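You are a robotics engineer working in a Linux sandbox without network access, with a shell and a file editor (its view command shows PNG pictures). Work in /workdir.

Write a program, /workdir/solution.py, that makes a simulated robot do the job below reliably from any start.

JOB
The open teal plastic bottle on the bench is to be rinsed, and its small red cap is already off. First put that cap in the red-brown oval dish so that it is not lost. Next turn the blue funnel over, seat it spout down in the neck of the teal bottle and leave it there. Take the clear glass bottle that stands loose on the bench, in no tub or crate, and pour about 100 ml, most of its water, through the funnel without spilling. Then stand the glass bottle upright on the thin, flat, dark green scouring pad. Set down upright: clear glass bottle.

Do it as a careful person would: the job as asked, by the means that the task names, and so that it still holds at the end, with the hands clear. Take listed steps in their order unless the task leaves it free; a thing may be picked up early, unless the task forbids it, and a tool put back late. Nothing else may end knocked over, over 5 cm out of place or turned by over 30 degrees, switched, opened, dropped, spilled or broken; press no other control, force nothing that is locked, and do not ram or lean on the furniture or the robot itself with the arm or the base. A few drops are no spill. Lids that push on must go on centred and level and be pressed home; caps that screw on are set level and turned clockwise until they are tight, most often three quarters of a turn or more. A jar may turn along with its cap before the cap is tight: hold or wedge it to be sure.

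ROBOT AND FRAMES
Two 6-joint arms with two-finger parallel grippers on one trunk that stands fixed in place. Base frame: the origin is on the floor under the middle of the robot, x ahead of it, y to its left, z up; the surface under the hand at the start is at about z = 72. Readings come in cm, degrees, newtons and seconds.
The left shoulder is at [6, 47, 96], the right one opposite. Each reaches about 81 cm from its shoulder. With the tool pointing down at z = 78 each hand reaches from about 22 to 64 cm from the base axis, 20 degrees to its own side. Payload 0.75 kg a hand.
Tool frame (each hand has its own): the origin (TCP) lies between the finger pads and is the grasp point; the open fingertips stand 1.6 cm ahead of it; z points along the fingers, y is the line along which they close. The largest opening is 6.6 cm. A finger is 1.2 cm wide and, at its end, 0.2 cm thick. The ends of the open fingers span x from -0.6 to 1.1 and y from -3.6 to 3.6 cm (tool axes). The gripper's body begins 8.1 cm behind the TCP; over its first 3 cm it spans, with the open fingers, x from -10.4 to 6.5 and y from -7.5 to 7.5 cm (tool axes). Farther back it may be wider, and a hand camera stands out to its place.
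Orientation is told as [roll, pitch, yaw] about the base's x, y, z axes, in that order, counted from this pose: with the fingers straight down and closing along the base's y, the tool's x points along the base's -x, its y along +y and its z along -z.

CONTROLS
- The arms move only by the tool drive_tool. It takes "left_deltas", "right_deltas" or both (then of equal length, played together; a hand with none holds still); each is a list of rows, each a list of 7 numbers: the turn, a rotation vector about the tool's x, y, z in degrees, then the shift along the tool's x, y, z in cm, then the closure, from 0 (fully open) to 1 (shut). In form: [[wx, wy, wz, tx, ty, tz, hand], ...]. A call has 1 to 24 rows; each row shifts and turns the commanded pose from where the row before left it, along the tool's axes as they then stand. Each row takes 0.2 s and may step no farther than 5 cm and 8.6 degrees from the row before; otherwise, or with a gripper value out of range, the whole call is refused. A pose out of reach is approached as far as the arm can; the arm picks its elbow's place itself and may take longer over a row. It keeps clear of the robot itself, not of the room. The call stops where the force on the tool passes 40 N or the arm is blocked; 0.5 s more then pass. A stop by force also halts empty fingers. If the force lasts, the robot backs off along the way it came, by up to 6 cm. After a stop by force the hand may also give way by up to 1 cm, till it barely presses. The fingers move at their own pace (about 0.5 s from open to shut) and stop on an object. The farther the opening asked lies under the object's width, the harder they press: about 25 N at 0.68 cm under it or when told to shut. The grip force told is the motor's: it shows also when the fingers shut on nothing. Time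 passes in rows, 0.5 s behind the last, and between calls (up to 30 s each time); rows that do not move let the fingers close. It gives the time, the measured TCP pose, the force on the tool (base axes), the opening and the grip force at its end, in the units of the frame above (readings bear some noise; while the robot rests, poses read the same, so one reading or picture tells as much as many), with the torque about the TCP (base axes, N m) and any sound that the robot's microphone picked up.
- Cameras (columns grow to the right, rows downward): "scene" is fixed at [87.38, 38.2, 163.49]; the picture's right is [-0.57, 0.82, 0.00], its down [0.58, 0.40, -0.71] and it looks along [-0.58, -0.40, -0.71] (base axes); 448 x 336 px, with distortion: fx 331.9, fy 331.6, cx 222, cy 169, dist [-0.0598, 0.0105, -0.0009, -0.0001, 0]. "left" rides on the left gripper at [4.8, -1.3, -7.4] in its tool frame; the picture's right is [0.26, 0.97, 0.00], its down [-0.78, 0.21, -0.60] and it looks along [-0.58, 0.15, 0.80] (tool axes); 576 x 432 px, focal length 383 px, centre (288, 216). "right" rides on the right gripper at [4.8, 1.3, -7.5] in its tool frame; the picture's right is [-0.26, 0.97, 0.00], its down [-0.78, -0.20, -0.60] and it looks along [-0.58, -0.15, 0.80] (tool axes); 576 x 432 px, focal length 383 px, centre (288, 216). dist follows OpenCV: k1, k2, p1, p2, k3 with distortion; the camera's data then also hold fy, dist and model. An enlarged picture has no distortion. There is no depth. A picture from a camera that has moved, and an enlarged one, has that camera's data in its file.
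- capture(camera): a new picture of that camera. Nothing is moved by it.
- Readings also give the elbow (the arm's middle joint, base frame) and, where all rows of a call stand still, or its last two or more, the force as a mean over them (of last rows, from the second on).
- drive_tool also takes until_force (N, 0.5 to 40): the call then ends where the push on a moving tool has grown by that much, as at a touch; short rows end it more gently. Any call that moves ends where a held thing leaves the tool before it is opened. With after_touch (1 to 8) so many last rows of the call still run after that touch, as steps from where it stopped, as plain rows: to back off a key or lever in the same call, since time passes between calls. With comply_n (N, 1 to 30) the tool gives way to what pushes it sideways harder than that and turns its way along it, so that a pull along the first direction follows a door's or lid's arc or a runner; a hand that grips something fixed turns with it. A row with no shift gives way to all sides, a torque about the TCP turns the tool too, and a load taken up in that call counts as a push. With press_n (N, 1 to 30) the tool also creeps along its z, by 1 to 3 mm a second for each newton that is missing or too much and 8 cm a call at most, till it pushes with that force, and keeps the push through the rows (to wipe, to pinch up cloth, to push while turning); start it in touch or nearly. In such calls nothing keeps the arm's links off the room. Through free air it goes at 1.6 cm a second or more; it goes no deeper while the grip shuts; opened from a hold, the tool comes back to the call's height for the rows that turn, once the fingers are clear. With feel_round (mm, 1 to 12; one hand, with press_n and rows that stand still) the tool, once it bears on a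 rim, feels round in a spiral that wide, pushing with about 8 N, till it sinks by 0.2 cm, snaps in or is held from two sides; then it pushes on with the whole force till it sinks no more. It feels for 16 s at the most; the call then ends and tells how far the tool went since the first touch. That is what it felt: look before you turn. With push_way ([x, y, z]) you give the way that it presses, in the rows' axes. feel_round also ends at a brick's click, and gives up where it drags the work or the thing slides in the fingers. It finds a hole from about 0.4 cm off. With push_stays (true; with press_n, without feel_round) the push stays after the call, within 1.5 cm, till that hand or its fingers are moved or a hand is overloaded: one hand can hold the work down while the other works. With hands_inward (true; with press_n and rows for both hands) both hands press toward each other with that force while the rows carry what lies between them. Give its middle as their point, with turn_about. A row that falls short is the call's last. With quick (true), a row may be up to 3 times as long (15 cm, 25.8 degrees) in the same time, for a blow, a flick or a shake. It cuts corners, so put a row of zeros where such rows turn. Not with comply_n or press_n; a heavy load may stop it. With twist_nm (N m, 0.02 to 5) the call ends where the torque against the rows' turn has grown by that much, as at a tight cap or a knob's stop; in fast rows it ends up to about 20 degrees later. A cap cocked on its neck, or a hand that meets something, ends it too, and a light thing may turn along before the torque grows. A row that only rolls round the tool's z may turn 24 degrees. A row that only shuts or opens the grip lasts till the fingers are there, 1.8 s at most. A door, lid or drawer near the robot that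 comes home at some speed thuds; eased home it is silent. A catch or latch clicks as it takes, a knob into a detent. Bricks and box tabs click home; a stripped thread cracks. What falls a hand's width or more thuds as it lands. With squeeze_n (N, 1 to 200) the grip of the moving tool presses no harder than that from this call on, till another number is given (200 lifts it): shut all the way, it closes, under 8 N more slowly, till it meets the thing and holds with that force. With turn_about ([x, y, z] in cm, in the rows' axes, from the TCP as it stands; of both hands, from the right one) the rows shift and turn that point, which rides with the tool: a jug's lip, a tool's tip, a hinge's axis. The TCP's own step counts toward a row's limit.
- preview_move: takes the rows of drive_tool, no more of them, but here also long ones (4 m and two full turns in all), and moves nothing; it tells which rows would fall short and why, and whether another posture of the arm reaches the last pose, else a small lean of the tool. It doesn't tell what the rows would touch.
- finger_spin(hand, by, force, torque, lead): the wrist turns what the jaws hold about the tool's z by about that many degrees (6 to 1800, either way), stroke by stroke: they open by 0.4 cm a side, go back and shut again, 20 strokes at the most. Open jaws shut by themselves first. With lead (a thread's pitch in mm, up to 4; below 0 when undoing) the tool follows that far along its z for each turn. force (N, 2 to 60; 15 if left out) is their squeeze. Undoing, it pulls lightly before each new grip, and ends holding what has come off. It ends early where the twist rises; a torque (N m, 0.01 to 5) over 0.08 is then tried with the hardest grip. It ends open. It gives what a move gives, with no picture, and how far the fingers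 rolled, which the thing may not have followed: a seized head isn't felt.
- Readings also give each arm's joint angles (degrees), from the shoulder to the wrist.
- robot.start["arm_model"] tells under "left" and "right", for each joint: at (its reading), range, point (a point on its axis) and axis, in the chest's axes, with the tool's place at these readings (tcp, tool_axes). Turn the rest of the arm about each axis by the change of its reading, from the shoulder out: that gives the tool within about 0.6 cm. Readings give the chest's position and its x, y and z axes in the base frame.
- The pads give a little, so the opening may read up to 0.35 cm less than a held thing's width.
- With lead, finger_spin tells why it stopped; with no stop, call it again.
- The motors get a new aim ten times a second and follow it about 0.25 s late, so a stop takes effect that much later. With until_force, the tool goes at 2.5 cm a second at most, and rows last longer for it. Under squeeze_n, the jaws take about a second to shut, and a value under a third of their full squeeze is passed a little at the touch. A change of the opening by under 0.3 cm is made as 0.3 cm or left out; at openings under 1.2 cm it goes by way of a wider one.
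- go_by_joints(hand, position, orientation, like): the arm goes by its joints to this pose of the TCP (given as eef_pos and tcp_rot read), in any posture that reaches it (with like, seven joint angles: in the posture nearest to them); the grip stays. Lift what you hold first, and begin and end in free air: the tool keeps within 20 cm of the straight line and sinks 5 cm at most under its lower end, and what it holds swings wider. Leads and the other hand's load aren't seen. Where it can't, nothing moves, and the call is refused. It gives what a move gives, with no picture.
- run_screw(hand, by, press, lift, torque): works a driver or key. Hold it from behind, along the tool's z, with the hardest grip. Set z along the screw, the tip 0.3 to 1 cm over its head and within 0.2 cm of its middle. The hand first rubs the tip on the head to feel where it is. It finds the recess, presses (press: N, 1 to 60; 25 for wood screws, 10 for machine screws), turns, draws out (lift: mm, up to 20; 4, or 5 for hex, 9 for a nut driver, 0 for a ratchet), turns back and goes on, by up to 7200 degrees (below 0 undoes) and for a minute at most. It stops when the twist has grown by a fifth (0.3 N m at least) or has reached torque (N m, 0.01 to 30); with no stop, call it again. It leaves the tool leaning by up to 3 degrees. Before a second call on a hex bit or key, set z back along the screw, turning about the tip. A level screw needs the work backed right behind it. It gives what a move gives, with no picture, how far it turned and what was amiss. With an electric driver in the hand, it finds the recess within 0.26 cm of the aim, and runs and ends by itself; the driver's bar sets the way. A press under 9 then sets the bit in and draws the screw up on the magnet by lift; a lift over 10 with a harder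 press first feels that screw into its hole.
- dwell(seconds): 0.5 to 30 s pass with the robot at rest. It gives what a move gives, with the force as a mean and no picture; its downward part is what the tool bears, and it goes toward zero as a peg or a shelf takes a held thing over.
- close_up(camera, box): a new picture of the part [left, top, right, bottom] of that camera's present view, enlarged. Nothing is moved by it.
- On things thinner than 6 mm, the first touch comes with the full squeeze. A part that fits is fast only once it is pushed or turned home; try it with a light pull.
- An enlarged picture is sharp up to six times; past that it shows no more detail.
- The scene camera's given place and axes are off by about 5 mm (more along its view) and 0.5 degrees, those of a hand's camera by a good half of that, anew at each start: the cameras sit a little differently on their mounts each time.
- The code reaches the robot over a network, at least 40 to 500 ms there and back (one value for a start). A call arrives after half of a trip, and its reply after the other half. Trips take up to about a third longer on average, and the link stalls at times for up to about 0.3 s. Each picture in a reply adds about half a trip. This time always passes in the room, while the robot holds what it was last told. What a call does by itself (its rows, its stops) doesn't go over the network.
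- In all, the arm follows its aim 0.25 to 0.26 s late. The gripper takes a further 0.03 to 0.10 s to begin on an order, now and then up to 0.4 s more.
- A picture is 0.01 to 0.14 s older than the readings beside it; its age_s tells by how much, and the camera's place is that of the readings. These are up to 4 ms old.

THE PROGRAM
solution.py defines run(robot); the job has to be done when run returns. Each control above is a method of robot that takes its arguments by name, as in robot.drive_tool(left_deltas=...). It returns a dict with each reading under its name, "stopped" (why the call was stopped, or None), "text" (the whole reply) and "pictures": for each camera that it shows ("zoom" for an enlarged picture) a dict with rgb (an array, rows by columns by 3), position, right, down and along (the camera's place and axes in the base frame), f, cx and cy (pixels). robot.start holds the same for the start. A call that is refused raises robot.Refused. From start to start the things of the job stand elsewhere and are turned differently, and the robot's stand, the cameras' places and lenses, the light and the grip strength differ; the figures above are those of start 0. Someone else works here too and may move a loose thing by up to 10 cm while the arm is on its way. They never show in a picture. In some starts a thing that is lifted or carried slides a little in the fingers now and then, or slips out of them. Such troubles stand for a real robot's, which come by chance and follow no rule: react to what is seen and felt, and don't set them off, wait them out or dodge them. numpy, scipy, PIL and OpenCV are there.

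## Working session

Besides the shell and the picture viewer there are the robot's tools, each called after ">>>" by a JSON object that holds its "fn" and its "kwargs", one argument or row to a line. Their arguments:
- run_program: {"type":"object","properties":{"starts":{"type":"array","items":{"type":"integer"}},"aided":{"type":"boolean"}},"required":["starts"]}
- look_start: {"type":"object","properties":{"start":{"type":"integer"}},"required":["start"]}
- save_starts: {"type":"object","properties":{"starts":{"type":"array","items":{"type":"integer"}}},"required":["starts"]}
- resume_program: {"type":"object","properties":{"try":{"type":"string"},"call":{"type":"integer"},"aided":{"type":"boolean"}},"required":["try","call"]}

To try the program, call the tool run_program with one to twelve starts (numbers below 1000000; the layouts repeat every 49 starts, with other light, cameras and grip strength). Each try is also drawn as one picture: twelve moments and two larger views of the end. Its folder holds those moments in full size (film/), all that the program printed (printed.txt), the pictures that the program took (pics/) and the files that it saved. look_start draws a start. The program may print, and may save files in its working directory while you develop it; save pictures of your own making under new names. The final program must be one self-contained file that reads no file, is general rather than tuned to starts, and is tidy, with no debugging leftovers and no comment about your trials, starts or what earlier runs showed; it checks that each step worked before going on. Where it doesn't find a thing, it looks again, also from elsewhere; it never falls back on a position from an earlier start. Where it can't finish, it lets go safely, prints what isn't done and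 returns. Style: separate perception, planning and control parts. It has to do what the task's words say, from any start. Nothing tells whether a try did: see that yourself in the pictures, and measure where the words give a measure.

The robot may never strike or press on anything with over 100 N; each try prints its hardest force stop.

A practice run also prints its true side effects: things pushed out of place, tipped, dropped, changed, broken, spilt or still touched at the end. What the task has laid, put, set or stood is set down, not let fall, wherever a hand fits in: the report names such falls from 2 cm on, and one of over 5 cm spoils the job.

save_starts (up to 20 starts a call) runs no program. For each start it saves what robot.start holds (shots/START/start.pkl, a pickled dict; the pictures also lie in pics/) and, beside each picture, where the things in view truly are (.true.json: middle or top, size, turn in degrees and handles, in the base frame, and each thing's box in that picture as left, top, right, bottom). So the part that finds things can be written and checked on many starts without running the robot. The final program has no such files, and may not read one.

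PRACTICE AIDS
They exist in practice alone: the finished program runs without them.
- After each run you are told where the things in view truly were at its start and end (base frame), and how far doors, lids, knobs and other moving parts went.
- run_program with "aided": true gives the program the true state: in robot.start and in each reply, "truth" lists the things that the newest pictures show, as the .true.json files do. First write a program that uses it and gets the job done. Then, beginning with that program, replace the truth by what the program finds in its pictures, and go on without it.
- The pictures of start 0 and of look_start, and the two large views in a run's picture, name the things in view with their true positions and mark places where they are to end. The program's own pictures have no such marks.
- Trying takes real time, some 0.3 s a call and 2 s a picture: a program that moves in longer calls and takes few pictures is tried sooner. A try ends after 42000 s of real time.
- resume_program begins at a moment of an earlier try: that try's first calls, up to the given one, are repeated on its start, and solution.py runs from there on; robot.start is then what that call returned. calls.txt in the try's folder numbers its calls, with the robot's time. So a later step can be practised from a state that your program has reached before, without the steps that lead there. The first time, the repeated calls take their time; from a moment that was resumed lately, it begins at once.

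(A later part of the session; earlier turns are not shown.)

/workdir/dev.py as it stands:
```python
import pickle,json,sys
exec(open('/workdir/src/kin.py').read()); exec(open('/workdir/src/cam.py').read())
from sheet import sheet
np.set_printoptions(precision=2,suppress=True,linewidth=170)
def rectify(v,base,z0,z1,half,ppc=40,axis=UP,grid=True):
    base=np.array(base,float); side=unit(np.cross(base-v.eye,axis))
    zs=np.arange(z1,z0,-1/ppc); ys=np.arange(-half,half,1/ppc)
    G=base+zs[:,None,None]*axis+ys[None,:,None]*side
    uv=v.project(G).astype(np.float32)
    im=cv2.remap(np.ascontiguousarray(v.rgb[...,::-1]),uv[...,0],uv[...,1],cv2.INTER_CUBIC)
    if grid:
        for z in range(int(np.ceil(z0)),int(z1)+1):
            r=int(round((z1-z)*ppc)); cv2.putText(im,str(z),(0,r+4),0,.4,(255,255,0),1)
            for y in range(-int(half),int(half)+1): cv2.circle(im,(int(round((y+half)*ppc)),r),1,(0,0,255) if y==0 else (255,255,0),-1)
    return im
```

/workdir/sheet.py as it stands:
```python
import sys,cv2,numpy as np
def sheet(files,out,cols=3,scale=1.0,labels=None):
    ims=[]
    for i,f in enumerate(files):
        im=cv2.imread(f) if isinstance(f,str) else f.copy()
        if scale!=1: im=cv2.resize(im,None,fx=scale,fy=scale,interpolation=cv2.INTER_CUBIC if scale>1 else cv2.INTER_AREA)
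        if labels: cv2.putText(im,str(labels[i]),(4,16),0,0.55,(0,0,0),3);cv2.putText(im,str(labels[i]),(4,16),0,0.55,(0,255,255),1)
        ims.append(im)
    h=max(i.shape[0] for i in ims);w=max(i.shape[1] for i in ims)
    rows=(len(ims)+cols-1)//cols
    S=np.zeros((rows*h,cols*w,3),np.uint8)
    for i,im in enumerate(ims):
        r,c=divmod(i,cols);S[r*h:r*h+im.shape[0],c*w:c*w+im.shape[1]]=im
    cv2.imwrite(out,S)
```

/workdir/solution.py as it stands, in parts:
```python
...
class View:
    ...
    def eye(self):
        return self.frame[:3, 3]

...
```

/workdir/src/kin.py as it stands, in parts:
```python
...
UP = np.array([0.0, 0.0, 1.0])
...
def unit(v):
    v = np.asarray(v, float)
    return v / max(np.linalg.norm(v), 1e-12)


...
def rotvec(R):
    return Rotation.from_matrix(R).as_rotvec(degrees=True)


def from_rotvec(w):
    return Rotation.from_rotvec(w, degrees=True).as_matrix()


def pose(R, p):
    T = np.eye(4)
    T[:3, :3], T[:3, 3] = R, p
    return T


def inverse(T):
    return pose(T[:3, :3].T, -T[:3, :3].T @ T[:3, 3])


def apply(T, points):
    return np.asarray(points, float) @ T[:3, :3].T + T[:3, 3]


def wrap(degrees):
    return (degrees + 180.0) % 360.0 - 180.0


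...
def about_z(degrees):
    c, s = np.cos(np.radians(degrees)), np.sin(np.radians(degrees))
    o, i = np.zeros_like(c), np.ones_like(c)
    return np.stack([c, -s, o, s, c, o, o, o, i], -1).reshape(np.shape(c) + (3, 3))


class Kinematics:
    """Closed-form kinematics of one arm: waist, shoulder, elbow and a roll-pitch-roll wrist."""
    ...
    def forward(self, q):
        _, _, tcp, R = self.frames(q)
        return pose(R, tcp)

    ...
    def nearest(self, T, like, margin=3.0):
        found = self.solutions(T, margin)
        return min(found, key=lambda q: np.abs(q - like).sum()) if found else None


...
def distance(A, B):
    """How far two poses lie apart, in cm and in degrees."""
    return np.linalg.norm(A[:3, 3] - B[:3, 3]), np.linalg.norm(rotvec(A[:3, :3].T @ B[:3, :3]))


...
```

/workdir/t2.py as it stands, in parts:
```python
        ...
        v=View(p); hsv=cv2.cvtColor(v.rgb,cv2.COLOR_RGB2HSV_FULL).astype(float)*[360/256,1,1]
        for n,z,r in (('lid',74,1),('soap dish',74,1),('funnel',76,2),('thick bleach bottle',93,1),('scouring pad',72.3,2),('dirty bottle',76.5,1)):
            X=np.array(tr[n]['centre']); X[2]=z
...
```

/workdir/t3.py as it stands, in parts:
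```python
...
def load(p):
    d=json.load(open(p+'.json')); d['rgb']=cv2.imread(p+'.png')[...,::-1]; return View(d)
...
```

```bash
cd /workdir; python - <<'E'
import pickle,numpy as np,cv2,glob
np.set_printoptions(precision=2,suppress=True,linewidth=170)
from dev import *
S=pickle.load(open('shots/16/start.pkl','rb')); K=Kinematics(S['arm_model']['left'],np.array(S['chest position']))
try:
    import matplotlib; matplotlib.use('Agg'); import matplotlib.pyplot as plt
except Exception as e: print(e); plt=None
for r in sorted(glob.glob('runs/012*')):
    D=pickle.load(open(r+'/d.pkl','rb')); n=len(D)//2
    for h in (D[:n],D[n:]):
        qc=np.array([d[0] for d in h]); q=np.array([K.nearest(d[2],d[1]) for d in h])
        print(r); 
        for i in list(range(0,43,2))+list(range(43,n)): print(round((qc[i]-qc[0])[0],1),q[i]-qc[i])
E
```

```text
No module named 'matplotlib'
runs/012_start16
0.0 [ 0.04  0.88 -0.07  0.25  0.48  0.21]
0.6 [-0.12  0.3  -0.04 -0.99 -0.23  1.48]
1.2 [-0.27 -0.26 -0.27 -1.08 -0.1   1.34]
1.8 [-0.32 -0.84 -0.1  -1.14  0.25  1.22]
2.4 [-0.21 -0.97  0.12 -1.08  0.04  1.52]
3.0 [-0.02 -0.88 -0.08 -0.17 -0.19  0.47]
2.7 [ 0.2  -0.47  0.28 -0.21  0.44  0.87]
2.1 [ 0.09  0.07  0.78  0.54  0.6  -0.05]
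1.5 [-0.2   0.72  0.87 -1.95  0.41  2.25]
0.9 [-0.26  1.2   0.43 -0.89  0.39  1.2 ]
0.3 [-0.29  1.1   0.54 -1.72  0.54  2.07]
-0.3 [-0.12  1.05  0.91 -0.39  0.28  0.89]
-0.9 [ 0.27  1.11  0.82  0.8   0.39 -0.18]
-1.5 [-0.2   0.97  0.87 -0.38  0.38  1.06]
-2.1 [-0.09  0.96  0.99 -0.52  0.33  1.22]
-2.7 [-0.27  0.95  0.93 -0.63  0.41  1.28]
-3.0 [-0.19  1.03  0.93 -0.63  0.18  1.12]
-2.4 [-0.62  0.38  0.26 -1.46 -0.02  1.65]
-1.8 [-0.25 -0.23  0.11 -0.23 -0.3   1.05]
-1.2 [-0.33 -0.76  0.01 -1.   -0.12  1.51]
-0.6 [-0.27 -0.87 -0.2   0.11  0.39  0.56]
0.0 [ 0.   -0.84 -0.39  0.92  0.24 -0.22]
2.0 [-0.37 -0.7  -0.14 -0.89  0.01  1.22]
2.0 [-0.3  -0.67 -0.07 -0.45 -0.04  0.9 ]
2.0 [-0.38 -0.68 -0.06 -0.93  0.1   1.33]
-2.0 [ 0.12  0.83  1.41 -0.16  0.    0.9 ]
-2.0 [ 0.04  0.74  1.3  -0.34  0.05  0.92]
-2.0 [ 0.03  0.74  1.28 -0.42 -0.03  1.02]
0.0 [-0.27 -0.84  0.06 -1.14 -0.05  1.29]
0.0 [-0.22 -0.82  0.15 -1.    0.03  1.33]
0.0 [-0.2  -0.82  0.11 -0.89  0.15  1.23]
runs/012_start16
0.0 [-0.15 -0.96  0.75  0.17 -0.22 -0.15]
0.6 [-0.2  -0.97  0.29 -0.03 -0.29 -0.2 ]
1.2 [-0.22 -0.85 -0.14  0.05 -0.16 -0.2 ]
1.8 [-0.26 -0.6  -0.58  0.    0.17 -0.3 ]
2.4 [-0.16 -0.77 -0.22 -0.14 -0.09 -0.18]
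3.0 [-0.08 -0.81 -0.24 -0.25 -0.2  -0.18]
2.7 [ 0.18 -0.37  0.03 -0.07  0.52  0.09]
2.1 [0.23 0.19 0.39 0.02 0.28 0.2 ]
1.5 [0.11 0.72 0.73 0.23 0.06 0.16]
0.9 [ 0.23  1.31  0.93  0.05 -0.13  0.25]
0.3 [0.2  1.83 0.11 0.16 0.43 0.21]
-0.3 [ 0.2   1.34  0.52  0.1  -0.02  0.41]
-0.9 [0.07 1.6  0.63 0.12 0.15 0.3 ]
-1.5 [0.   1.56 0.45 0.22 0.29 0.14]
-2.1 [-0.08  1.57  0.3   0.55  0.45  0.17]
-2.7 [ 0.08  1.36  0.87  0.29 -0.18  0.3 ]
-3.0 [ 0.07  1.43  0.85  0.04 -0.01  0.13]
-2.4 [-0.25  0.81  0.21 -0.21 -0.26 -0.14]
-1.8 [-0.21  0.18  0.15 -0.18 -0.38 -0.05]
-1.2 [-0.22 -0.5   0.26  0.02 -0.27 -0.  ]
-0.6 [-0.33 -0.75  0.07  0.   -0.08 -0.13]
0.0 [-0.32 -0.79 -0.1   0.1  -0.14 -0.13]
2.0 [-0.06 -0.15 -0.92 -0.2   0.16 -0.1 ]
2.0 [-0.04 -0.08 -0.89 -0.17  0.26 -0.08]
2.0 [-0.03 -0.1  -0.83 -0.17  0.21 -0.07]
-2.0 [0.07 1.67 0.43 0.09 0.54 0.12]
-2.0 [-0.    1.65  0.37  0.09  0.42  0.06]
-2.0 [-0.01  1.59  0.39  0.08  0.36  0.05]
0.0 [-0.19 -0.45 -0.23 -0.29 -0.09  0.  ]
0.0 [-0.17 -0.44 -0.16 -0.29 -0.07  0.13]
0.0 [-0.15 -0.36 -0.27 -0.28  0.05  0.14]
runs/012_start5
0.0 [-0.04  1.14 -0.21 -0.39  0.71  0.55]
0.6 [-0.11  0.51 -0.26  0.61  0.24 -0.35]
1.2 [-0.09 -0.07 -0.16 -0.48  0.    0.73]
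1.8 [-0.04 -0.57 -0.24  0.23 -0.12 -0.23]
2.4 [-0.15 -0.62 -0.04 -0.62 -0.36  0.65]
3.0 [-0.29 -0.69 -0.18 -0.87  0.23  0.55]
2.7 [ 0.03 -0.34  0.23 -0.97  0.4   1.22]
2.1 [0.12 0.27 0.6  0.17 0.32 0.19]
1.5 [-0.02  0.81  0.4  -0.69  0.68  0.75]
0.9 [0.16 1.24 0.42 0.13 0.49 0.29]
0.3 [ 0.03  1.26  0.56 -0.19  0.37  0.51]
-0.3 [ 0.22  1.19  0.4   0.8   0.48 -0.38]
-0.9 [-0.01  1.34  0.55 -0.77  0.39  0.91]
-1.5 [-0.05  1.09  0.61 -0.64  0.56  0.96]
-2.1 [ 0.13  1.19  0.5  -0.11  0.47  0.65]
-2.7 [0.09 1.24 0.64 0.03 0.27 0.31]
-3.0 [ 0.23  1.1   0.48  0.7   0.66 -0.35]
-2.4 [-0.35  0.45 -0.05 -0.47  0.01  0.73]
-1.8 [-0.37 -0.12 -0.2  -0.86  0.08  1.07]
-1.2 [-0.16 -0.49 -0.29  0.36 -0.11 -0.17]
-0.6 [-0.07 -0.64 -0.19  0.28 -0.03 -0.2 ]
0.0 [-0.09 -0.74 -0.06  0.48 -0.24 -0.37]
2.0 [-0.26 -0.68 -0.21 -0.19 -0.05  0.45]
2.0 [-0.29 -0.64 -0.11 -0.67 -0.07  0.9 ]
2.0 [-0.28 -0.61 -0.06 -0.67 -0.14  0.89]
-2.0 [ 0.04  1.18  0.64 -0.4   0.5   0.96]
-2.0 [ 0.04  1.15  0.62 -0.44  0.43  0.96]
-2.0 [ 0.01  1.1   0.56 -0.52  0.44  1.04]
0.0 [ 0.03 -0.63 -0.35  0.57 -0.07 -0.14]
0.0 [ 0.03 -0.65 -0.13  0.56 -0.07 -0.12]
0.0 [ 0.04 -0.64 -0.11  0.63 -0.01 -0.17]
runs/012_start5
0.0 [ 0.05 -0.58  0.67 -0.23 -0.26  0.15]
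0.6 [ 0.01 -0.74  0.21 -0.56 -0.47  0.11]
1.2 [-0.07 -0.52 -0.07 -0.21 -0.11  0.05]
1.8 [-0.24 -0.53 -0.22 -0.09 -0.15 -0.09]
2.4 [-0.04 -0.48 -0.31 -0.38  0.05  0.02]
3.0 [-0.02 -0.42 -0.4  -0.47  0.    0.08]
2.7 [ 0.31 -0.15  0.11 -0.15  0.23  0.4 ]
2.1 [ 0.28  0.44  0.39 -0.22  0.36  0.44]
1.5 [ 0.34  1.    0.63 -0.13  0.14  0.47]
0.9 [ 0.32  1.55  0.58 -0.01  0.29  0.44]
0.3 [ 0.3   1.86  0.33 -0.12  0.42  0.42]
-0.3 [ 0.26  1.7   0.25 -0.05  0.3   0.37]
-0.9 [0.13 1.53 0.39 0.19 0.15 0.25]
-1.5 [0.15 1.67 0.44 0.11 0.31 0.29]
-2.1 [ 0.27  1.8   0.3  -0.06  0.36  0.34]
-2.7 [0.27 1.74 0.11 0.01 0.52 0.27]
-3.0 [0.26 1.56 0.28 0.03 0.43 0.19]
-2.4 [ 0.05  0.9  -0.3  -0.26  0.06  0.05]
-1.8 [ 0.02  0.33 -0.38 -0.58  0.12 -0.02]
-1.2 [-0.18 -0.3  -0.54  0.04  0.22 -0.18]
-0.6 [-0.07 -0.47 -0.33 -0.2   0.07 -0.08]
0.0 [-0.14 -0.65 -0.21 -0.31 -0.22 -0.14]
2.0 [-0.11 -0.63 -0.42 -0.31  0.05  0.04]
2.0 [-0.12 -0.62 -0.22 -0.28  0.04  0.03]
2.0 [-0.11 -0.64 -0.12 -0.28 -0.04  0.04]
-2.0 [0.09 1.47 0.69 0.24 0.28 0.34]
-2.0 [0.06 1.38 0.61 0.23 0.24 0.32]
-2.0 [0.06 1.34 0.58 0.22 0.21 0.32]
0.0 [-0.22 -0.4  -0.45 -0.06  0.15 -0.22]
0.0 [-0.2  -0.36 -0.45 -0.04  0.21 -0.31]
0.0 [-0.18 -0.37 -0.42 -0.04  0.18 -0.28]
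```

```bash
cd /workdir; python - <<'E'
import pickle,numpy as np,cv2,glob
from dev import *
S=pickle.load(open('shots/16/start.pkl','rb')); K=Kinematics(S['arm_model']['left'],np.array(S['chest position']))
for r in sorted(glob.glob('runs/012*'))[:1]:
    D=pickle.load(open(r+'/d.pkl','rb')); n=len(D)//2
    for h in (D[:n],):
        qc=np.array([d[0] for d in h]); q=np.array([d[1] for d in h])
        for i in list(range(0,n)): 
            E=inverse(K.forward(q[i]))@h[i][2]
            print(round((qc[i]-qc[0])[0],1),q[i]-qc[i], E[:3,3],rotvec(E[:3,:3]))
E
```

```text
0.0 [ 0.    0.86 -0.    0.2   0.38  0.15] [-0.01 -0.04  0.02] [ 0.04  0.05 -0.1 ]
0.3 [-0.2   0.56 -0.3   0.1   0.08 -0.05] [ 0.02 -0.02  0.01] [ 0.03  0.02 -0.07]
0.6 [-0.1   0.26 -0.1  -0.5  -0.12  1.05] [ 0.03 -0.04  0.  ] [ 0.12 -0.05  0.04]
0.9 [-0.2  -0.04 -0.2  -0.3  -0.22  0.85] [ 0.02 -0.05  0.02] [ 0.02 -0.05  0.04]
1.2 [-0.2  -0.34 -0.2  -0.8  -0.02  1.05] [-0.03  0.02  0.04] [ 0.01 -0.08 -0.04]
1.5 [ 0.   -0.64 -0.    0.4  -0.02  0.15] [-0.01 -0.01  0.02] [ 0.04 -0.09 -0.02]
1.8 [-0.3  -0.94 -0.1  -0.7   0.38  0.85] [ 0.02 -0.03  0.04] [ 0.09 -0.05  0.06]
2.1 [-0.1  -1.04 -0.    0.4   0.18 -0.15] [ 0.01 -0.03  0.03] [ 0.01 -0.05 -0.01]
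2.4 [-0.2  -1.04  0.1  -0.9   0.18  1.35] [0.02 0.   0.02] [ 0.01 -0.07  0.  ]
2.7 [-0.1  -0.84 -0.1   0.2  -0.02  0.25] [0.05 0.05 0.03] [-0.07  0.05 -0.11]
3.0 [ 0.   -0.94 -0.1  -0.3  -0.02  0.45] [0.   0.04 0.02] [-0.09 -0.09 -0.14]
3.0 [ 0.1  -0.84 -0.   -0.   -0.02  0.45] [-0.04  0.02  0.01] [ 0.04 -0.14 -0.02]
2.7 [ 0.2  -0.54  0.3  -0.1   0.58  0.75] [-0.01 -0.    0.03] [ 0.   -0.1  -0.02]
2.4 [ 0.2  -0.24  0.6   0.5   0.48  0.15] [-0.02 -0.03  0.02] [ 0.06 -0.06  0.  ]
2.1 [ 0.1   0.06  0.8   0.7   0.68 -0.25] [-0.04 -0.01  0.01] [ 0.03 -0.1  -0.05]
1.8 [ 0.1   0.36  0.6   0.5   0.68 -0.05] [ 0.   -0.02  0.01] [ 0.02 -0.08 -0.04]
1.5 [-0.2   0.66  0.9  -1.8   0.58  2.05] [-0.05 -0.01  0.02] [ 0.02 -0.15 -0.06]
1.2 [-0.2   0.86  0.8  -1.2   0.38  1.85] [ 0.06 -0.02  0.02] [-0.05  0.04 -0.1 ]
0.9 [-0.2   1.16  0.5  -0.9   0.38  1.15] [-0.03  0.04  0.02] [-0.05 -0.03 -0.08]
0.6 [-0.1   1.16  0.6  -0.2   0.48  0.65] [-0.02  0.02  0.03] [ 0.04 -0.11 -0.02]
0.3 [-0.2   1.06  0.5  -1.2   0.58  1.55] [0.03 0.02 0.01] [ 0.07 -0.   -0.04]
0.0 [ 0.1   1.06  0.8  -0.1   0.38  0.85] [-0.03  0.04 -0.  ] [-0.11 -0.15 -0.08]
-0.3 [-0.1   1.06  0.9  -0.5   0.28  0.85] [ 0.    0.03 -0.01] [-0.06  0.01 -0.15]
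-0.6 [ 0.1   0.96  0.9  -0.2   0.58  0.85] [ 0.02  0.04 -0.  ] [-0.   -0.1  -0.06]
-0.9 [ 0.2   1.06  0.9   0.7   0.48 -0.15] [-0.05 -0.05  0.03] [ 0.01 -0.11 -0.06]
-1.2 [-0.3   0.96  0.8  -1.3   0.68  1.75] [-0.    0.01 -0.01] [ 0.   -0.04 -0.07]
-1.5 [-0.2   0.96  0.9  -0.4   0.48  1.05] [-0.05  0.01  0.01] [-0.03 -0.11 -0.03]
-1.8 [-0.3   0.96  0.9  -1.6   0.38  1.85] [-0.03  0.03 -0.  ] [-0.04 -0.03 -0.06]
-2.1 [-0.1   0.86  1.   -0.6   0.48  1.25] [0.02 0.   0.03] [-0.05 -0.06 -0.03]
-2.4 [0.   0.96 0.9  0.1  0.38 0.45] [ 0.01 -0.04  0.02] [-0.04 -0.01 -0.04]
-2.7 [-0.3   0.86  0.9  -0.7   0.48  1.35] [ 0.07 -0.02  0.02] [-0.01  0.05  0.02]
-3.0 [-0.1   1.06  1.   -0.4   0.28  1.15] [-0.01 -0.02  0.02] [-0.02 -0.04 -0.  ]
-3.0 [-0.2   0.96  1.   -0.7   0.28  1.15] [-0.04  0.    0.03] [-0.04 -0.1  -0.03]
-2.7 [-0.3   0.66  0.6  -0.3  -0.12  0.65] [0.03 0.01 0.01] [-0.03 -0.01 -0.03]
-2.4 [-0.6   0.36  0.3  -1.2  -0.02  1.45] [-0.02 -0.02  0.01] [ 0.08 -0.04  0.04]
-2.1 [-0.4   0.06  0.3  -1.3  -0.22  1.85] [-0.05  0.03  0.  ] [-0.05 -0.18 -0.05]
-1.8 [-0.2  -0.24  0.1  -0.   -0.22  0.75] [-0.02  0.02  0.  ] [ 0.02 -0.08 -0.09]
-1.5 [-0.5  -0.54 -0.   -1.1   0.18  1.55] [-0.03 -0.02  0.02] [ 0.   -0.09 -0.07]
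-1.2 [-0.3  -0.84 -0.   -0.7  -0.02  1.25] [ 0.03 -0.01  0.02] [ 0.06 -0.04  0.03]
-0.9 [-0.6  -1.04 -0.2  -1.4   0.38  1.55] [ 0.09 -0.02  0.03] [ 0.    0.08 -0.02]
-0.6 [-0.3  -0.84 -0.3   0.3   0.48  0.35] [ 0.02 -0.04 -0.03] [ 0.07 -0.04 -0.02]
-0.3 [-0.5  -0.94 -0.5  -0.7   0.58  0.75] [ 0.03 -0.03  0.01] [ 0.07  0.02 -0.08]
0.0 [ 0.   -0.94 -0.4   0.9   0.38 -0.25] [0.04 0.01 0.03] [-0.04 -0.03 -0.04]
2.0 [-0.4  -0.74 -0.1  -0.7   0.08  0.95] [-0.03 -0.05  0.02] [ 0.08 -0.08 -0.08]
2.0 [-0.3  -0.74 -0.1  -0.6   0.08  0.95] [0.04 0.03 0.02] [-0.08 -0.01 -0.09]
2.0 [-0.3  -0.74 -0.   -0.6   0.08  0.95] [-0.01  0.02  0.03] [ 0.03 -0.01 -0.09]
-2.0 [ 0.2   0.86  1.4  -0.    0.08  0.75] [-0.05  0.05 -0.01] [-0.04 -0.11 -0.01]
-2.0 [ 0.    0.66  1.3  -0.5   0.08  1.05] [ 0.05 -0.02  0.02] [-0.02  0.05 -0.02]
-2.0 [ 0.    0.66  1.3  -0.5   0.08  1.05] [ 0.01 -0.02  0.03] [-0.02 -0.05 -0.04]
0.0 [-0.2  -0.94  0.1  -0.9  -0.02  0.95] [0.02 0.02 0.04] [ 0.01  0.01 -0.11]
0.0 [-0.2  -0.84  0.1  -0.8   0.18  1.05] [-0.01 -0.   -0.  ] [ 0.02 -0.1  -0.08]
0.0 [-0.2  -0.84  0.1  -0.8   0.18  1.05] [ 0.01 -0.01  0.  ] [ 0.02 -0.   -0.08]
```

```bash
cd /workdir
cat > src/cam.py <<'E'
import cv2

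BENCH = 72.0


def ramp(x, a, b):
    return np.clip((x - a) / (b - a), 0.0, 1.0)


class Colour:
    """A range of hue (degrees), saturation and brightness (0 to 255), with soft borders."""

    def __init__(self, hue, saturation, brightness=(12, 25)):
        self.hue, self.saturation, self.brightness = hue, saturation, brightness

    def likeness(self, h, s, v):
        a, b, c, d = self.hue
        h = b + wrap(h - b)
        return ramp(h, a, b) * ramp(h, d, c) * ramp(s, *self.saturation) * ramp(v, *self.brightness)


class View:
    """A picture with its camera; `frame` takes camera axes (right, down, along) to the base frame."""

    def __init__(self, picture, hand=None, screens=()):
        self.rgb = np.ascontiguousarray(picture["rgb"], np.uint8)
        axes = np.array([picture["right"], picture["down"], picture["along"]], float).T
        self.frame = pose(Rotation.from_matrix(axes).as_matrix(), picture["position"])
        self.eye = self.frame[:3, 3]
        self.f = float(picture["f"])
        self.K = np.array([[self.f, 0, picture["cx"]], [0, picture.get("fy", self.f), picture["cy"]], [0, 0, 1]], float)
        self.dist = np.array(picture.get("dist", np.zeros(5)), float)
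        self.height, self.width = self.rgb.shape[:2]
        self.hand = hand
        self.smooth = cv2.GaussianBlur(self.rgb.astype(np.float32), (0, 0), 0.7)
        h, s, v = np.moveaxis(cv2.cvtColor(self.smooth, cv2.COLOR_RGB2HSV), -1, 0)
        self.hsv = h, 255 * s, v
        self.maps = {}
        self.open = np.ones((self.height, self.width), np.float32)
        for points in screens:
            self.screen(points)

    def project(self, points):
        """Pixels of points; those behind or far beside the camera land far outside the picture."""
        p = apply(inverse(self.frame), points)
        depth = np.maximum(p[..., 2], 1e-3)
        x, y = p[..., 0] / depth, p[..., 1] / depth
        shrink = np.minimum(1.0, 20.0 / np.maximum(np.hypot(x, y), 1e-9))
        x, y = x * shrink, y * shrink
        if self.dist.any():
            k1, k2, p1, p2, _ = self.dist
            r2 = np.minimum(x * x + y * y, 1.5)
            gain = 1 + k1 * r2 + k2 * r2 * r2
            x, y = x * gain + 2 * p1 * x * y + p2 * (r2 + 2 * x * x), y * gain + p1 * (r2 + 2 * y * y) + 2 * p2 * x * y
        return np.stack([self.K[0, 0] * x + self.K[0, 2] - 0.5, self.K[1, 1] * y + self.K[1, 2] - 0.5], -1)

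    def rays(self, pixels):
        flat = np.asarray(pixels, float).reshape(-1, 1, 2) + 0.5
        xy = cv2.undistortPoints(flat, self.K, self.dist).reshape(-1, 2)
        d = np.c_[xy, np.ones(len(xy))] @ self.frame[:3, :3].T
        return (d / np.linalg.norm(d, axis=1, keepdims=True)).reshape(np.shape(pixels)[:-1] + (3,))

    def screen(self, points):
        """Mark the part of the picture that a convex body hides."""
        hull = cv2.convexHull(np.round(self.project(points)).astype(np.int32))
        cv2.fillConvexPoly(self.open, hull, 0.0)

    def likeness(self, colour):
        if colour not in self.maps:
            self.maps[colour] = colour.likeness(*self.hsv).astype(np.float32)
        return self.maps[colour]

    def sample(self, image, points):
        """Values of an image of this view at a table of points; zero outside the picture."""
        uv = self.project(points).astype(np.float32)
        return cv2.remap(image, uv[..., 0], uv[..., 1], cv2.INTER_LINEAR)

    def shows(self, points):
        return self.sample(self.open, np.reshape(points, (-1, 1, 3))).reshape(np.shape(points)[:-1]) > 0.99
E
python - <<'E'
from dev import *
ims=[]
for r,n in (('005_start0',None),('006_start0',None),('007_start16',None),('008_start16',None),('009_start16',None)):
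    try: L=pickle.load(open(f'runs/{r}/log.pkl','rb')); print(r,[(i,l['tag'],l['cam'][0]) for i,l in enumerate(L)], list(L[0].keys()))
    except Exception as e: print(r,e)
for s in range(0,49,3):
    S=pickle.load(open(f'shots/{s}/start.pkl','rb')); p=S['pictures']['scene']; print(s,np.round(p['position']),np.round(p['along'],2),round(p['f']),end=' | ')
print(); print({k:(v if k!='rgb' else 0) for k,v in S['pictures']['left'].items()})
E
```

```text
005_start0 [Errno 2] No such file or directory: 'runs/005_start0/log.pkl'
006_start0 [(0, 'map', 's'), (1, 'map', 's'), (2, 'map', 's'), (3, 'map', 's'), (4, 'start', 'l'), (5, 'a', 'l'), (6, 'b', 'l'), (7, 'c', 'l'), (8, 'd', 'l'), (9, 'd', 's'), (10, 'e', 'l'), (11, 'f', 'l'), (12, 'g', 'l'), (13, 'g', 's'), (14, 'h', 'l'), (15, 'i', 'l'), (16, 'i', 's')] ['tag', 'side', 'cam', 'T', 'cmd', 'q', 'pic', 'truth', 'gap']
007_start16 [(0, 'g', 's'), (1, 't', 's'), (2, 'g1', 'r'), (3, 'g1lo', 'r'), (4, 'g1hi', 'r'), (5, 't1', 'l'), (6, 't1hi', 'l'), (7, 't2', 'l'), (8, 't2hi', 'l')] ['tag', 'side', 'cam', 'T', 'cmd', 'q', 'pic', 'truth', 'gap']
008_start16 [(0, 'pre', 'r'), (1, 'pre', 'r'), (2, 'pre', 'r'), (3, 'at', 'r'), (4, 'shut', 'r'), (5, 'shut', 's'), (6, 'up', 'r'), (7, 't45', 'r'), (8, 't45', 's'), (9, 't70', 'r'), (10, 't70', 's'), (11, 't76', 'r'), (12, 't76', 's'), (13, 't80', 'r'), (14, 't80', 's'), (15, 't84', 'r'), (16, 't84', 's'), (17, 't88', 'r'), (18, 't88', 's'), (19, 't92', 'r'), (20, 't92', 's'), (21, 'late', 'r'), (22, 'late', 's'), (23, 'back', 'r'), (24, 'back', 's')] ['tag', 'side', 'cam', 'T', 'cmd', 'q', 'pic', 'truth', 'gap']
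009_start16 [(0, 'pre', 'r'), (1, 'pre', 'r'), (2, 'pre', 'r'), (3, 'at', 'r'), (4, 'shut', 'r'), (5, 'shut', 's'), (6, 'up', 'r'), (7, 'up', 'r'), (8, 'up', 'r'), (9, 't45', 'r'), (10, 't45', 's'), (11, 't70', 'r'), (12, 't70', 's'), (13, 't76', 'r'), (14, 't76', 's'), (15, 't80', 'r'), (16, 't80', 's'), (17, 't84', 'r'), (18, 't84', 's'), (19, 't88', 'r'), (20, 't88', 's'), (21, 't92', 'r'), (22, 't92', 's'), (23, 'late', 'r'), (24, 'late', 's'), (25, 'back', 'r'), (26, 'back', 's')] ['tag', 'side', 'cam', 'T', 'cmd', 'q', 'pic', 'truth', 'gap']
0 [ 87.  38. 163.] [-0.58 -0.4  -0.71] 332 | 3 [ 90.  39. 166.] [-0.65 -0.31 -0.7 ] 346 | 6 [ 93.  40. 165.] [-0.65 -0.33 -0.69] 341 | 9 [112.  76. 182.] [-0.62 -0.53 -0.57] 418 | 12 [ 92.  57. 157.] [-0.64 -0.51 -0.58] 360 | 15 [ 96.  24. 174.] [-0.64 -0.17 -0.75] 333 | 18 [117.  64. 167.] [-0.72 -0.43 -0.54] 418 | 21 [105.  50. 147.] [-0.75 -0.45 -0.48] 338 | 24 [ 91.  20. 169.] [-0.67 -0.12 -0.73] 329 | 27 [ 77.  55. 161.] [-0.54 -0.53 -0.66] 329 | 30 [ 68.  66. 162.] [-0.41 -0.67 -0.62] 406 | 33 [113.  95. 213.] [-0.5  -0.54 -0.68] 418 | 36 [111.  32. 146.] [-0.81 -0.26 -0.53] 322 | 39 [ 91.  43. 159.] [-0.71 -0.37 -0.6 ] 341 | 42 [103.  45. 148.] [-0.74 -0.39 -0.54] 323 | 45 [104.  27. 156.] [-0.69 -0.35 -0.64] 360 | 48 [ 91.  51. 149.] [-0.59 -0.59 -0.55] 344 | 
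{'position': array([ 21.97,  10.19, 126.4 ]), 'right': array([-0.26,  0.97,  0.01]), 'down': array([0.78, 0.2 , 0.6 ]), 'along': array([ 0.57,  0.16, -0.8 ]), 'f': 383.0, 'cx': 288.0, 'cy': 216.0, 'age_s': 0.105, 'rgb': 0}
```

```bash
cd /workdir; cat > src/see.py <<'E'
def ring(height, a, b=None, squareness=2.0, count=48):
    t = np.linspace(0, 2 * np.pi, count, endpoint=False)
    c, s = np.cos(t), np.sin(t)
    x, y = np.sign(c) * np.abs(c) ** (2 / squareness), np.sign(s) * np.abs(s) ** (2 / squareness)
    return np.c_[a * x, (a if b is None else b) * y, np.full(count, float(height))]


def solid(*rings):
    """A convex body, given by its level sections."""
    return np.vstack([ring(*r) for r in rings])


def horizon(points, eye):
    """Corners of a convex body's outline as seen from `eye`, and the outward normals of the edges that follow them."""
    d = points - eye
    d /= np.linalg.norm(d, axis=1, keepdims=True)
    middle = unit(d.mean(0))
    u = unit(np.cross(middle, [0.3, 0.5, 0.81]))
    flat = np.c_[d @ u, d @ np.cross(middle, u)] / np.maximum(d @ middle, 0.02)[:, None]
    order = cv2.convexHull((flat * 1000).astype(np.float32), returnPoints=False)[:, 0]
    normals = np.cross(d[order], np.roll(d[order], -1, 0))
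    normals /= np.linalg.norm(normals, axis=1, keepdims=True) + 1e-15
    return points[order], normals * -np.sign(normals @ middle)[:, None]


class Patch:
    """A region of one colour: the union of some convex bodies."""

    def __init__(self, colour, *bodies):
        self.colour, self.bodies = colour, bodies

    def outline(self, T, eye, count):
        """About `count` points spread along the outline, and the outward directions there."""
        hulls = [horizon(apply(T, body), eye) for body in self.bodies]
        runs = [np.r_[0, np.cumsum(np.linalg.norm(np.cross(np.roll(p, -1, 0) - p, p - eye), axis=1))] for p, _ in hulls]
        step = sum(run[-1] for run in runs) / count
        points, normals = [], []
        for k, ((corners, outward), run) in enumerate(zip(hulls, runs)):
            at = np.interp(np.arange(0, run[-1], step), run, np.arange(len(run)))
            edge = np.minimum(at.astype(int), len(corners) - 1)
            p = corners[edge] + (at - edge)[:, None] * (np.roll(corners, -1, 0) - corners)[edge]
            beside = p + 0.08 * outward[edge] - eye
            free = np.ones(len(p), bool)
            for _, other in hulls[:k] + hulls[k + 1:]:
                free &= (beside @ other.T).max(1) > 0
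            points.append(p[free])
            normals.append(outward[edge][free])
        return np.vstack(points), np.vstack(normals)


class Band(Patch):
    """The near half of a strip round a cylinder."""

    def __init__(self, colour, radius, low, high):
        super().__init__(colour)
        self.radius, self.low, self.high = radius, low, high

    def outline(self, T, eye, count):
        x, y, _ = apply(inverse(T), eye)
        half = np.arccos(min(self.radius / np.hypot(x, y), 0.99))
        along = np.arctan2(y, x) + half * np.linspace(-0.75, 0.75, count // 4)
        points, edges, ways = [], [], []
        for a, heights, up in ((along, self.high, 1), (along, self.low, -1),
                               (np.arctan2(y, x) + half, np.linspace(self.low + 0.3, self.high - 0.3, count // 4), 0),
                               (np.arctan2(y, x) - half, np.linspace(self.low + 0.3, self.high - 0.3, count // 4), 0)):
            a, heights = np.broadcast_arrays(a, heights)
            out = np.c_[np.cos(a), np.sin(a), 0 * a]
            points.append(self.radius * out + heights[:, None] * UP)
            edges.append(np.cross(UP, out) if up else 0 * out + UP)
            ways.append(0 * out + up * UP if up else out)
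        points, edges, ways = apply(T, np.vstack(points)), np.vstack(edges) @ T[:3, :3].T, np.vstack(ways) @ T[:3, :3].T
        normals = np.cross(edges, points - eye)
        normals /= np.linalg.norm(normals, axis=1, keepdims=True)
        return points, normals * np.sign(np.sum(normals * ways, 1))[:, None]


class Thing:
    """What the program knows of a thing. Its frame lies in the middle of its foot, z up."""

    def __init__(self, name, patches, balls, height, yaws=(0,)):
        self.name, self.patches, self.height, self.yaws = name, patches, height, yaws
        self.balls = np.array(balls, float)


def balls_round(height, a, b, radius, count):
    return [(*p, radius) for p in ring(height, a, b, count=count)]


RED = Colour((-14, -8, 7, 11), (100, 135), (35, 55))
RED_BROWN = Colour((-2, 3, 14, 19), (80, 115), (20, 35))
BLUE = Colour((200, 210, 250, 262), (25, 55))
TEAL = Colour((158, 168, 196, 206), (35, 70), (8, 16))
DARK_GREEN = Colour((100, 118, 163, 172), (30, 50))
YELLOW_GREEN = Colour((39, 45, 120, 135), (95, 135), (30, 50))

CAP = Thing("red cap", [Patch(RED, solid((0, 1.8), (2.8, 1.8)))], [(0, 0, 1.4, 2.0)], 2.8)
DISH = Thing("oval dish", [Patch(RED_BROWN, solid((0, 7.0, 3.6), (2.8, 8.4, 4.8)))],
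             balls_round(1.7, 7.4, 4.0, 1.3, 16), 3.0, range(0, 180, 20))
FUNNEL = Thing("funnel", [Patch(BLUE, solid((0, 5.75), (0.25, 5.75), (7.45, 0.83)), solid((7.45, 0.83), (12.5, 0.57)))],
               balls_round(0.9, 4.8, 4.8, 1.1, 12) + [(0, 0, 2.6, 3.4), (0, 0, 6, 1.6), (0, 0, 9, 0.9), (0, 0, 11.8, 0.7)], 12.5)
BOTTLE = Thing("teal bottle", [Patch(TEAL, solid((0, 4.1, 3.2, 2.6), (0.8, 4.4, 3.5, 2.6), (16.4, 4.4, 3.5, 2.6),
                                                 (17.9, 3.75, 3.1, 2.6), (22.3, 1.73)),
                                     solid((22.3, 1.73), (23.1, 1.51)), solid((23.1, 1.51), (24.5, 1.51)))],
               [(0, 0, z, 4.6) for z in (3, 6, 9, 12, 15)] + [(0, 0, 19.5, 3.0), (0, 0, 23, 1.9)], 24.5, (0, 45, 90, 135))
GLASS = Thing("glass bottle", [Band(YELLOW_GREEN, 2.95, 3.1, 6.66)],
              [(0, 0, z, 3.2) for z in (2.5, 5, 7.5, 10, 13, 16)] + [(0, 0, 19, 2.2), (0, 0, 21.5, 1.9)], 22.8)
PAD = Thing("scouring pad", [Patch(DARK_GREEN, solid((0, 6.25, 4.4, 30), (0.5, 6.25, 4.4, 30)))], [(0, 0, 0, 0.5)], 0.5, range(0, 180, 20))


def finger_bodies(gap):
    """The two fingers as convex bodies in the tool's frame."""
    corners = np.array([(-0.3, 0, 1.7), (1.15, 0, 1.7), (-0.3, 0.35, 1.7), (1.15, 0.35, 1.7),
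                        (-1.3, 0, -4), (2.6, 0, -4), (-1.3, 2.4, -4), (2.6, 2.4, -4), (-1.6, 0, -7), (2.6, 0, -7)])
    return [(corners + [0, gap / 2 - 0.08, 0]) * [1, side, 1] for side in (1, -1)]


class Sighting:
    """A thing's pose as one view shows it; `support` is the share of its outline in view that lies on an edge."""

    def __init__(self, T, view, support, in_view):
        self.T, self.view, self.support, self.in_view = T, view, support, in_view


def search(view, thing, places, keep=3):
    """The likeliest poses of a thing that stands at one of the places, by its colour inside and outside its outline."""
    patch = thing.patches[0]
    likeness = view.likeness(patch.colour)
    centre = patch.outline(np.eye(4), np.array([50.0, 0, 50]), 40)[0].mean(0) * UP
    near = cv2.dilate(likeness, np.ones((9, 9), np.uint8))
    places = places[view.sample(near, (places + centre)[:, None])[:, 0] > 0.5]
    tiles = np.round(places[:, :2] / 12.0)
    found = []
    for tile in np.unique(tiles, axis=0):
        here = places[np.all(tiles == tile, axis=1)]
        for yaw in thing.yaws:
            T = pose(about_z(yaw), here.mean(0))
            points, normals = patch.outline(T, view.eye, 48)
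            points = points - T[:3, 3] + here[:, None]
            shown = view.sample(view.open, points)
            inner, outer = view.sample(likeness, points - 0.6 * normals), view.sample(likeness, points + 0.9 * normals)
            core = view.sample(likeness, (points + (here + centre)[:, None]) / 2)
            score = np.sum(shown * (0.7 * inner + 0.3 * core - 0.7 * outer), 1) / (shown.sum(1) + 0.25 * len(normals))
            found.append((score.max(), pose(T[:3, :3], here[score.argmax()])))
    best = []
    for score, T in sorted(found, key=lambda a: -a[0]):
        if score > 0.15 and len(best) < keep and all(distance(T, other)[0] > 4 for other in best):
            best.append(T)
    return best


def edges_near(view, colour, points, normals, reach):
    """How far along the normals (pixels) the colour ends, and how clearly."""
    scale = np.linalg.norm(points - view.eye, axis=1) / view.f
    step = max(0.25, reach / 12)
    width = max(3, round(1.5 / step))
    t = step * np.arange(-12 - width, 13 + width)
    line = points[:, None] + normals[:, None] * (scale[:, None] * t)[..., None]
    total = np.cumsum(view.sample(view.likeness(colour), line), 1)
    inner, outer = (total[:, width:-width] - total[:, :-2 * width]) / width, (total[:, 2 * width:] - total[:, width:-width]) / width
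    t = t[width:-width]
    shown = view.sample(view.open, line)
    shown = shown[:, :-2 * width] * shown[:, 2 * width:] > 0.98
    strength = (inner - outer) * shown
    best = np.argmax(strength * (1 - 0.4 * (t / reach) ** 2), 1)
    rows = np.arange(len(points))
    if reach > 3:
        return t[best] + step / 2, strength[rows, best]
    rgb = view.sample(view.smooth, line)
    contrast = np.linalg.norm(rgb[:, width + 2:2 - width] - rgb[:, width - 2:-2 - width], axis=-1)
    sharp = np.argmax(contrast * (np.abs(t - t[best][:, None]) < 2.1), 1)
    return t[sharp], strength[rows, best]


def fit(view, thing, start, slack=(3.0, 1.5, 4.0), reach=1.5):
    """Fit a thing's outline to a view. `slack` is how far it may be from `start`: sideways, in height (cm) and in tilt."""
    T, middle = start, [0, 0, thing.height / 2]
    sideways, height, tilt = slack
    prior = 1 / np.array([sideways, sideways, height, *np.radians([tilt, tilt, 30.0])])
    widest = reach * view.f / np.linalg.norm(apply(T, middle) - view.eye)
    for pixels in [r for r in (48, 24, 24, 12, 12, 6, 6) if r < max(1.5 * widest, 7)] + [3, 3]:
        rows, offsets, shown, total = [], [], 0, 0
        for patch in thing.patches:
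            points, normals = patch.outline(T, view.eye, 160)
            offset, strength = edges_near(view, patch.colour, points, normals, pixels)
            gain = view.f / np.linalg.norm(points - view.eye, axis=1)
            rows.append((np.c_[normals, np.cross(points - apply(T, middle), normals)] * gain[:, None])[strength > 0.3])
            offsets.append(offset[strength > 0.3])
            shown, total = shown + view.shows(points).sum(), total + len(points)
        J, e = np.vstack(rows), np.concatenate(offsets)
        if len(e) < 8:
            return Sighting(T, view, 0.0, shown / total)
        moved = np.r_[apply(T, middle) - apply(start, middle), np.radians(rotvec(T[:3, :3] @ start[:3, :3].T))]
        x = np.zeros(6)
        for spread in (pixels, pixels / 2, pixels / 3, pixels / 4, pixels / 4):
            w = 0.1 / (pixels / 4) ** 2 / (1 + ((e - J @ x) / spread) ** 2)
            x = np.linalg.solve(J.T @ (J * w[:, None]) + np.diag(prior ** 2), J.T @ (w * e) - prior ** 2 * moved)
        R = from_rotvec(np.degrees(x[3:])) @ T[:3, :3]
        T = pose(R, apply(T, middle) + x[:3] - R @ middle)
    return Sighting(T, view, np.sum(np.abs(e - J @ x) < 1.5) / max(shown, 1), shown / total)
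E
cat > dev.py <<'E'
import pickle,json,sys,glob,os
for _f in ('kin','cam','see'): exec(open(f'/workdir/src/{_f}.py').read())
from sheet import sheet
np.set_printoptions(precision=2,suppress=True,linewidth=170)
def rectify(v,base,z0,z1,half,ppc=40,axis=UP,grid=True):
    base=np.array(base,float); side=unit(np.cross(base-v.eye,axis))
    zs=np.arange(z1,z0,-1/ppc); ys=np.arange(-half,half,1/ppc)
    G=base+zs[:,None,None]*axis+ys[None,:,None]*side
    uv=v.project(G).astype(np.float32)
    im=cv2.remap(np.ascontiguousarray(v.rgb[...,::-1]),uv[...,0],uv[...,1],cv2.INTER_CUBIC)
    if grid:
        for z in range(int(np.ceil(z0)),int(z1)+1):
            r=int(round((z1-z)*ppc)); cv2.putText(im,str(z),(0,r+4),0,.4,(255,255,0),1)
            for y in range(-int(half),int(half)+1): cv2.circle(im,(int(round((y+half)*ppc)),r),1,(0,0,255) if y==0 else (255,255,0),-1)
    return im
def logview(l):
    return View(l['pic'],screens=[apply(l['T'],b) for b in finger_bodies(l['gap'])] if l['cam']!='scene' else ())
def overlay(v,items,scale=1,shade=True):
    im=np.ascontiguousarray(v.rgb[...,::-1]).copy()
    if shade:
        e=cv2.morphologyEx(v.open,cv2.MORPH_GRADIENT,np.ones((2,2),np.uint8))>0; im[e]=(255,0,255)
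    im=cv2.resize(im,None,fx=scale,fy=scale,interpolation=cv2.INTER_CUBIC)
    for thing,T in items:
        for p in thing.patches:
            for u in v.project(p.outline(T,v.eye,120)[0]):
                u=(u+0.5)*scale-0.5
                if abs(u).max()<5000: cv2.circle(im,(int(round(u[0]*16)),int(round(u[1]*16))),12,(0,255,255),-1,cv2.LINE_AA,4)
    return im
def load(run): return pickle.load(open(glob.glob(f'runs/{run}*')[0]+'/log.pkl','rb'))
def runpic(run,name):
    d=glob.glob(f'runs/{run}*')[0]; p=json.load(open(f'{d}/pics/{name}.json')); p['rgb']=cv2.imread(f'{d}/pics/{name}.png')[...,::-1]; return p
E
python - <<'E'
from dev import *
L=load('006'); M=load('009')
sheet([overlay(logview(l),[]) for l in (L[4],L[7],L[8],L[11],M[4],L[14])],'tmp/a.png',3,0.9)
print(json.load(open('runs/010_start16/pics/012_left.json')))
E
```

```text
{'position': [41.6, 28.32, 78.38], 'right': [0.3983, 0.8838, -0.2454], 'down': [-0.3115, 0.382, 0.8701], 'along': [0.8627, -0.2701, 0.4275], 'f': 383.0, 'cx': 288.0, 'cy': 216.0, 'age_s': 0.104}
```

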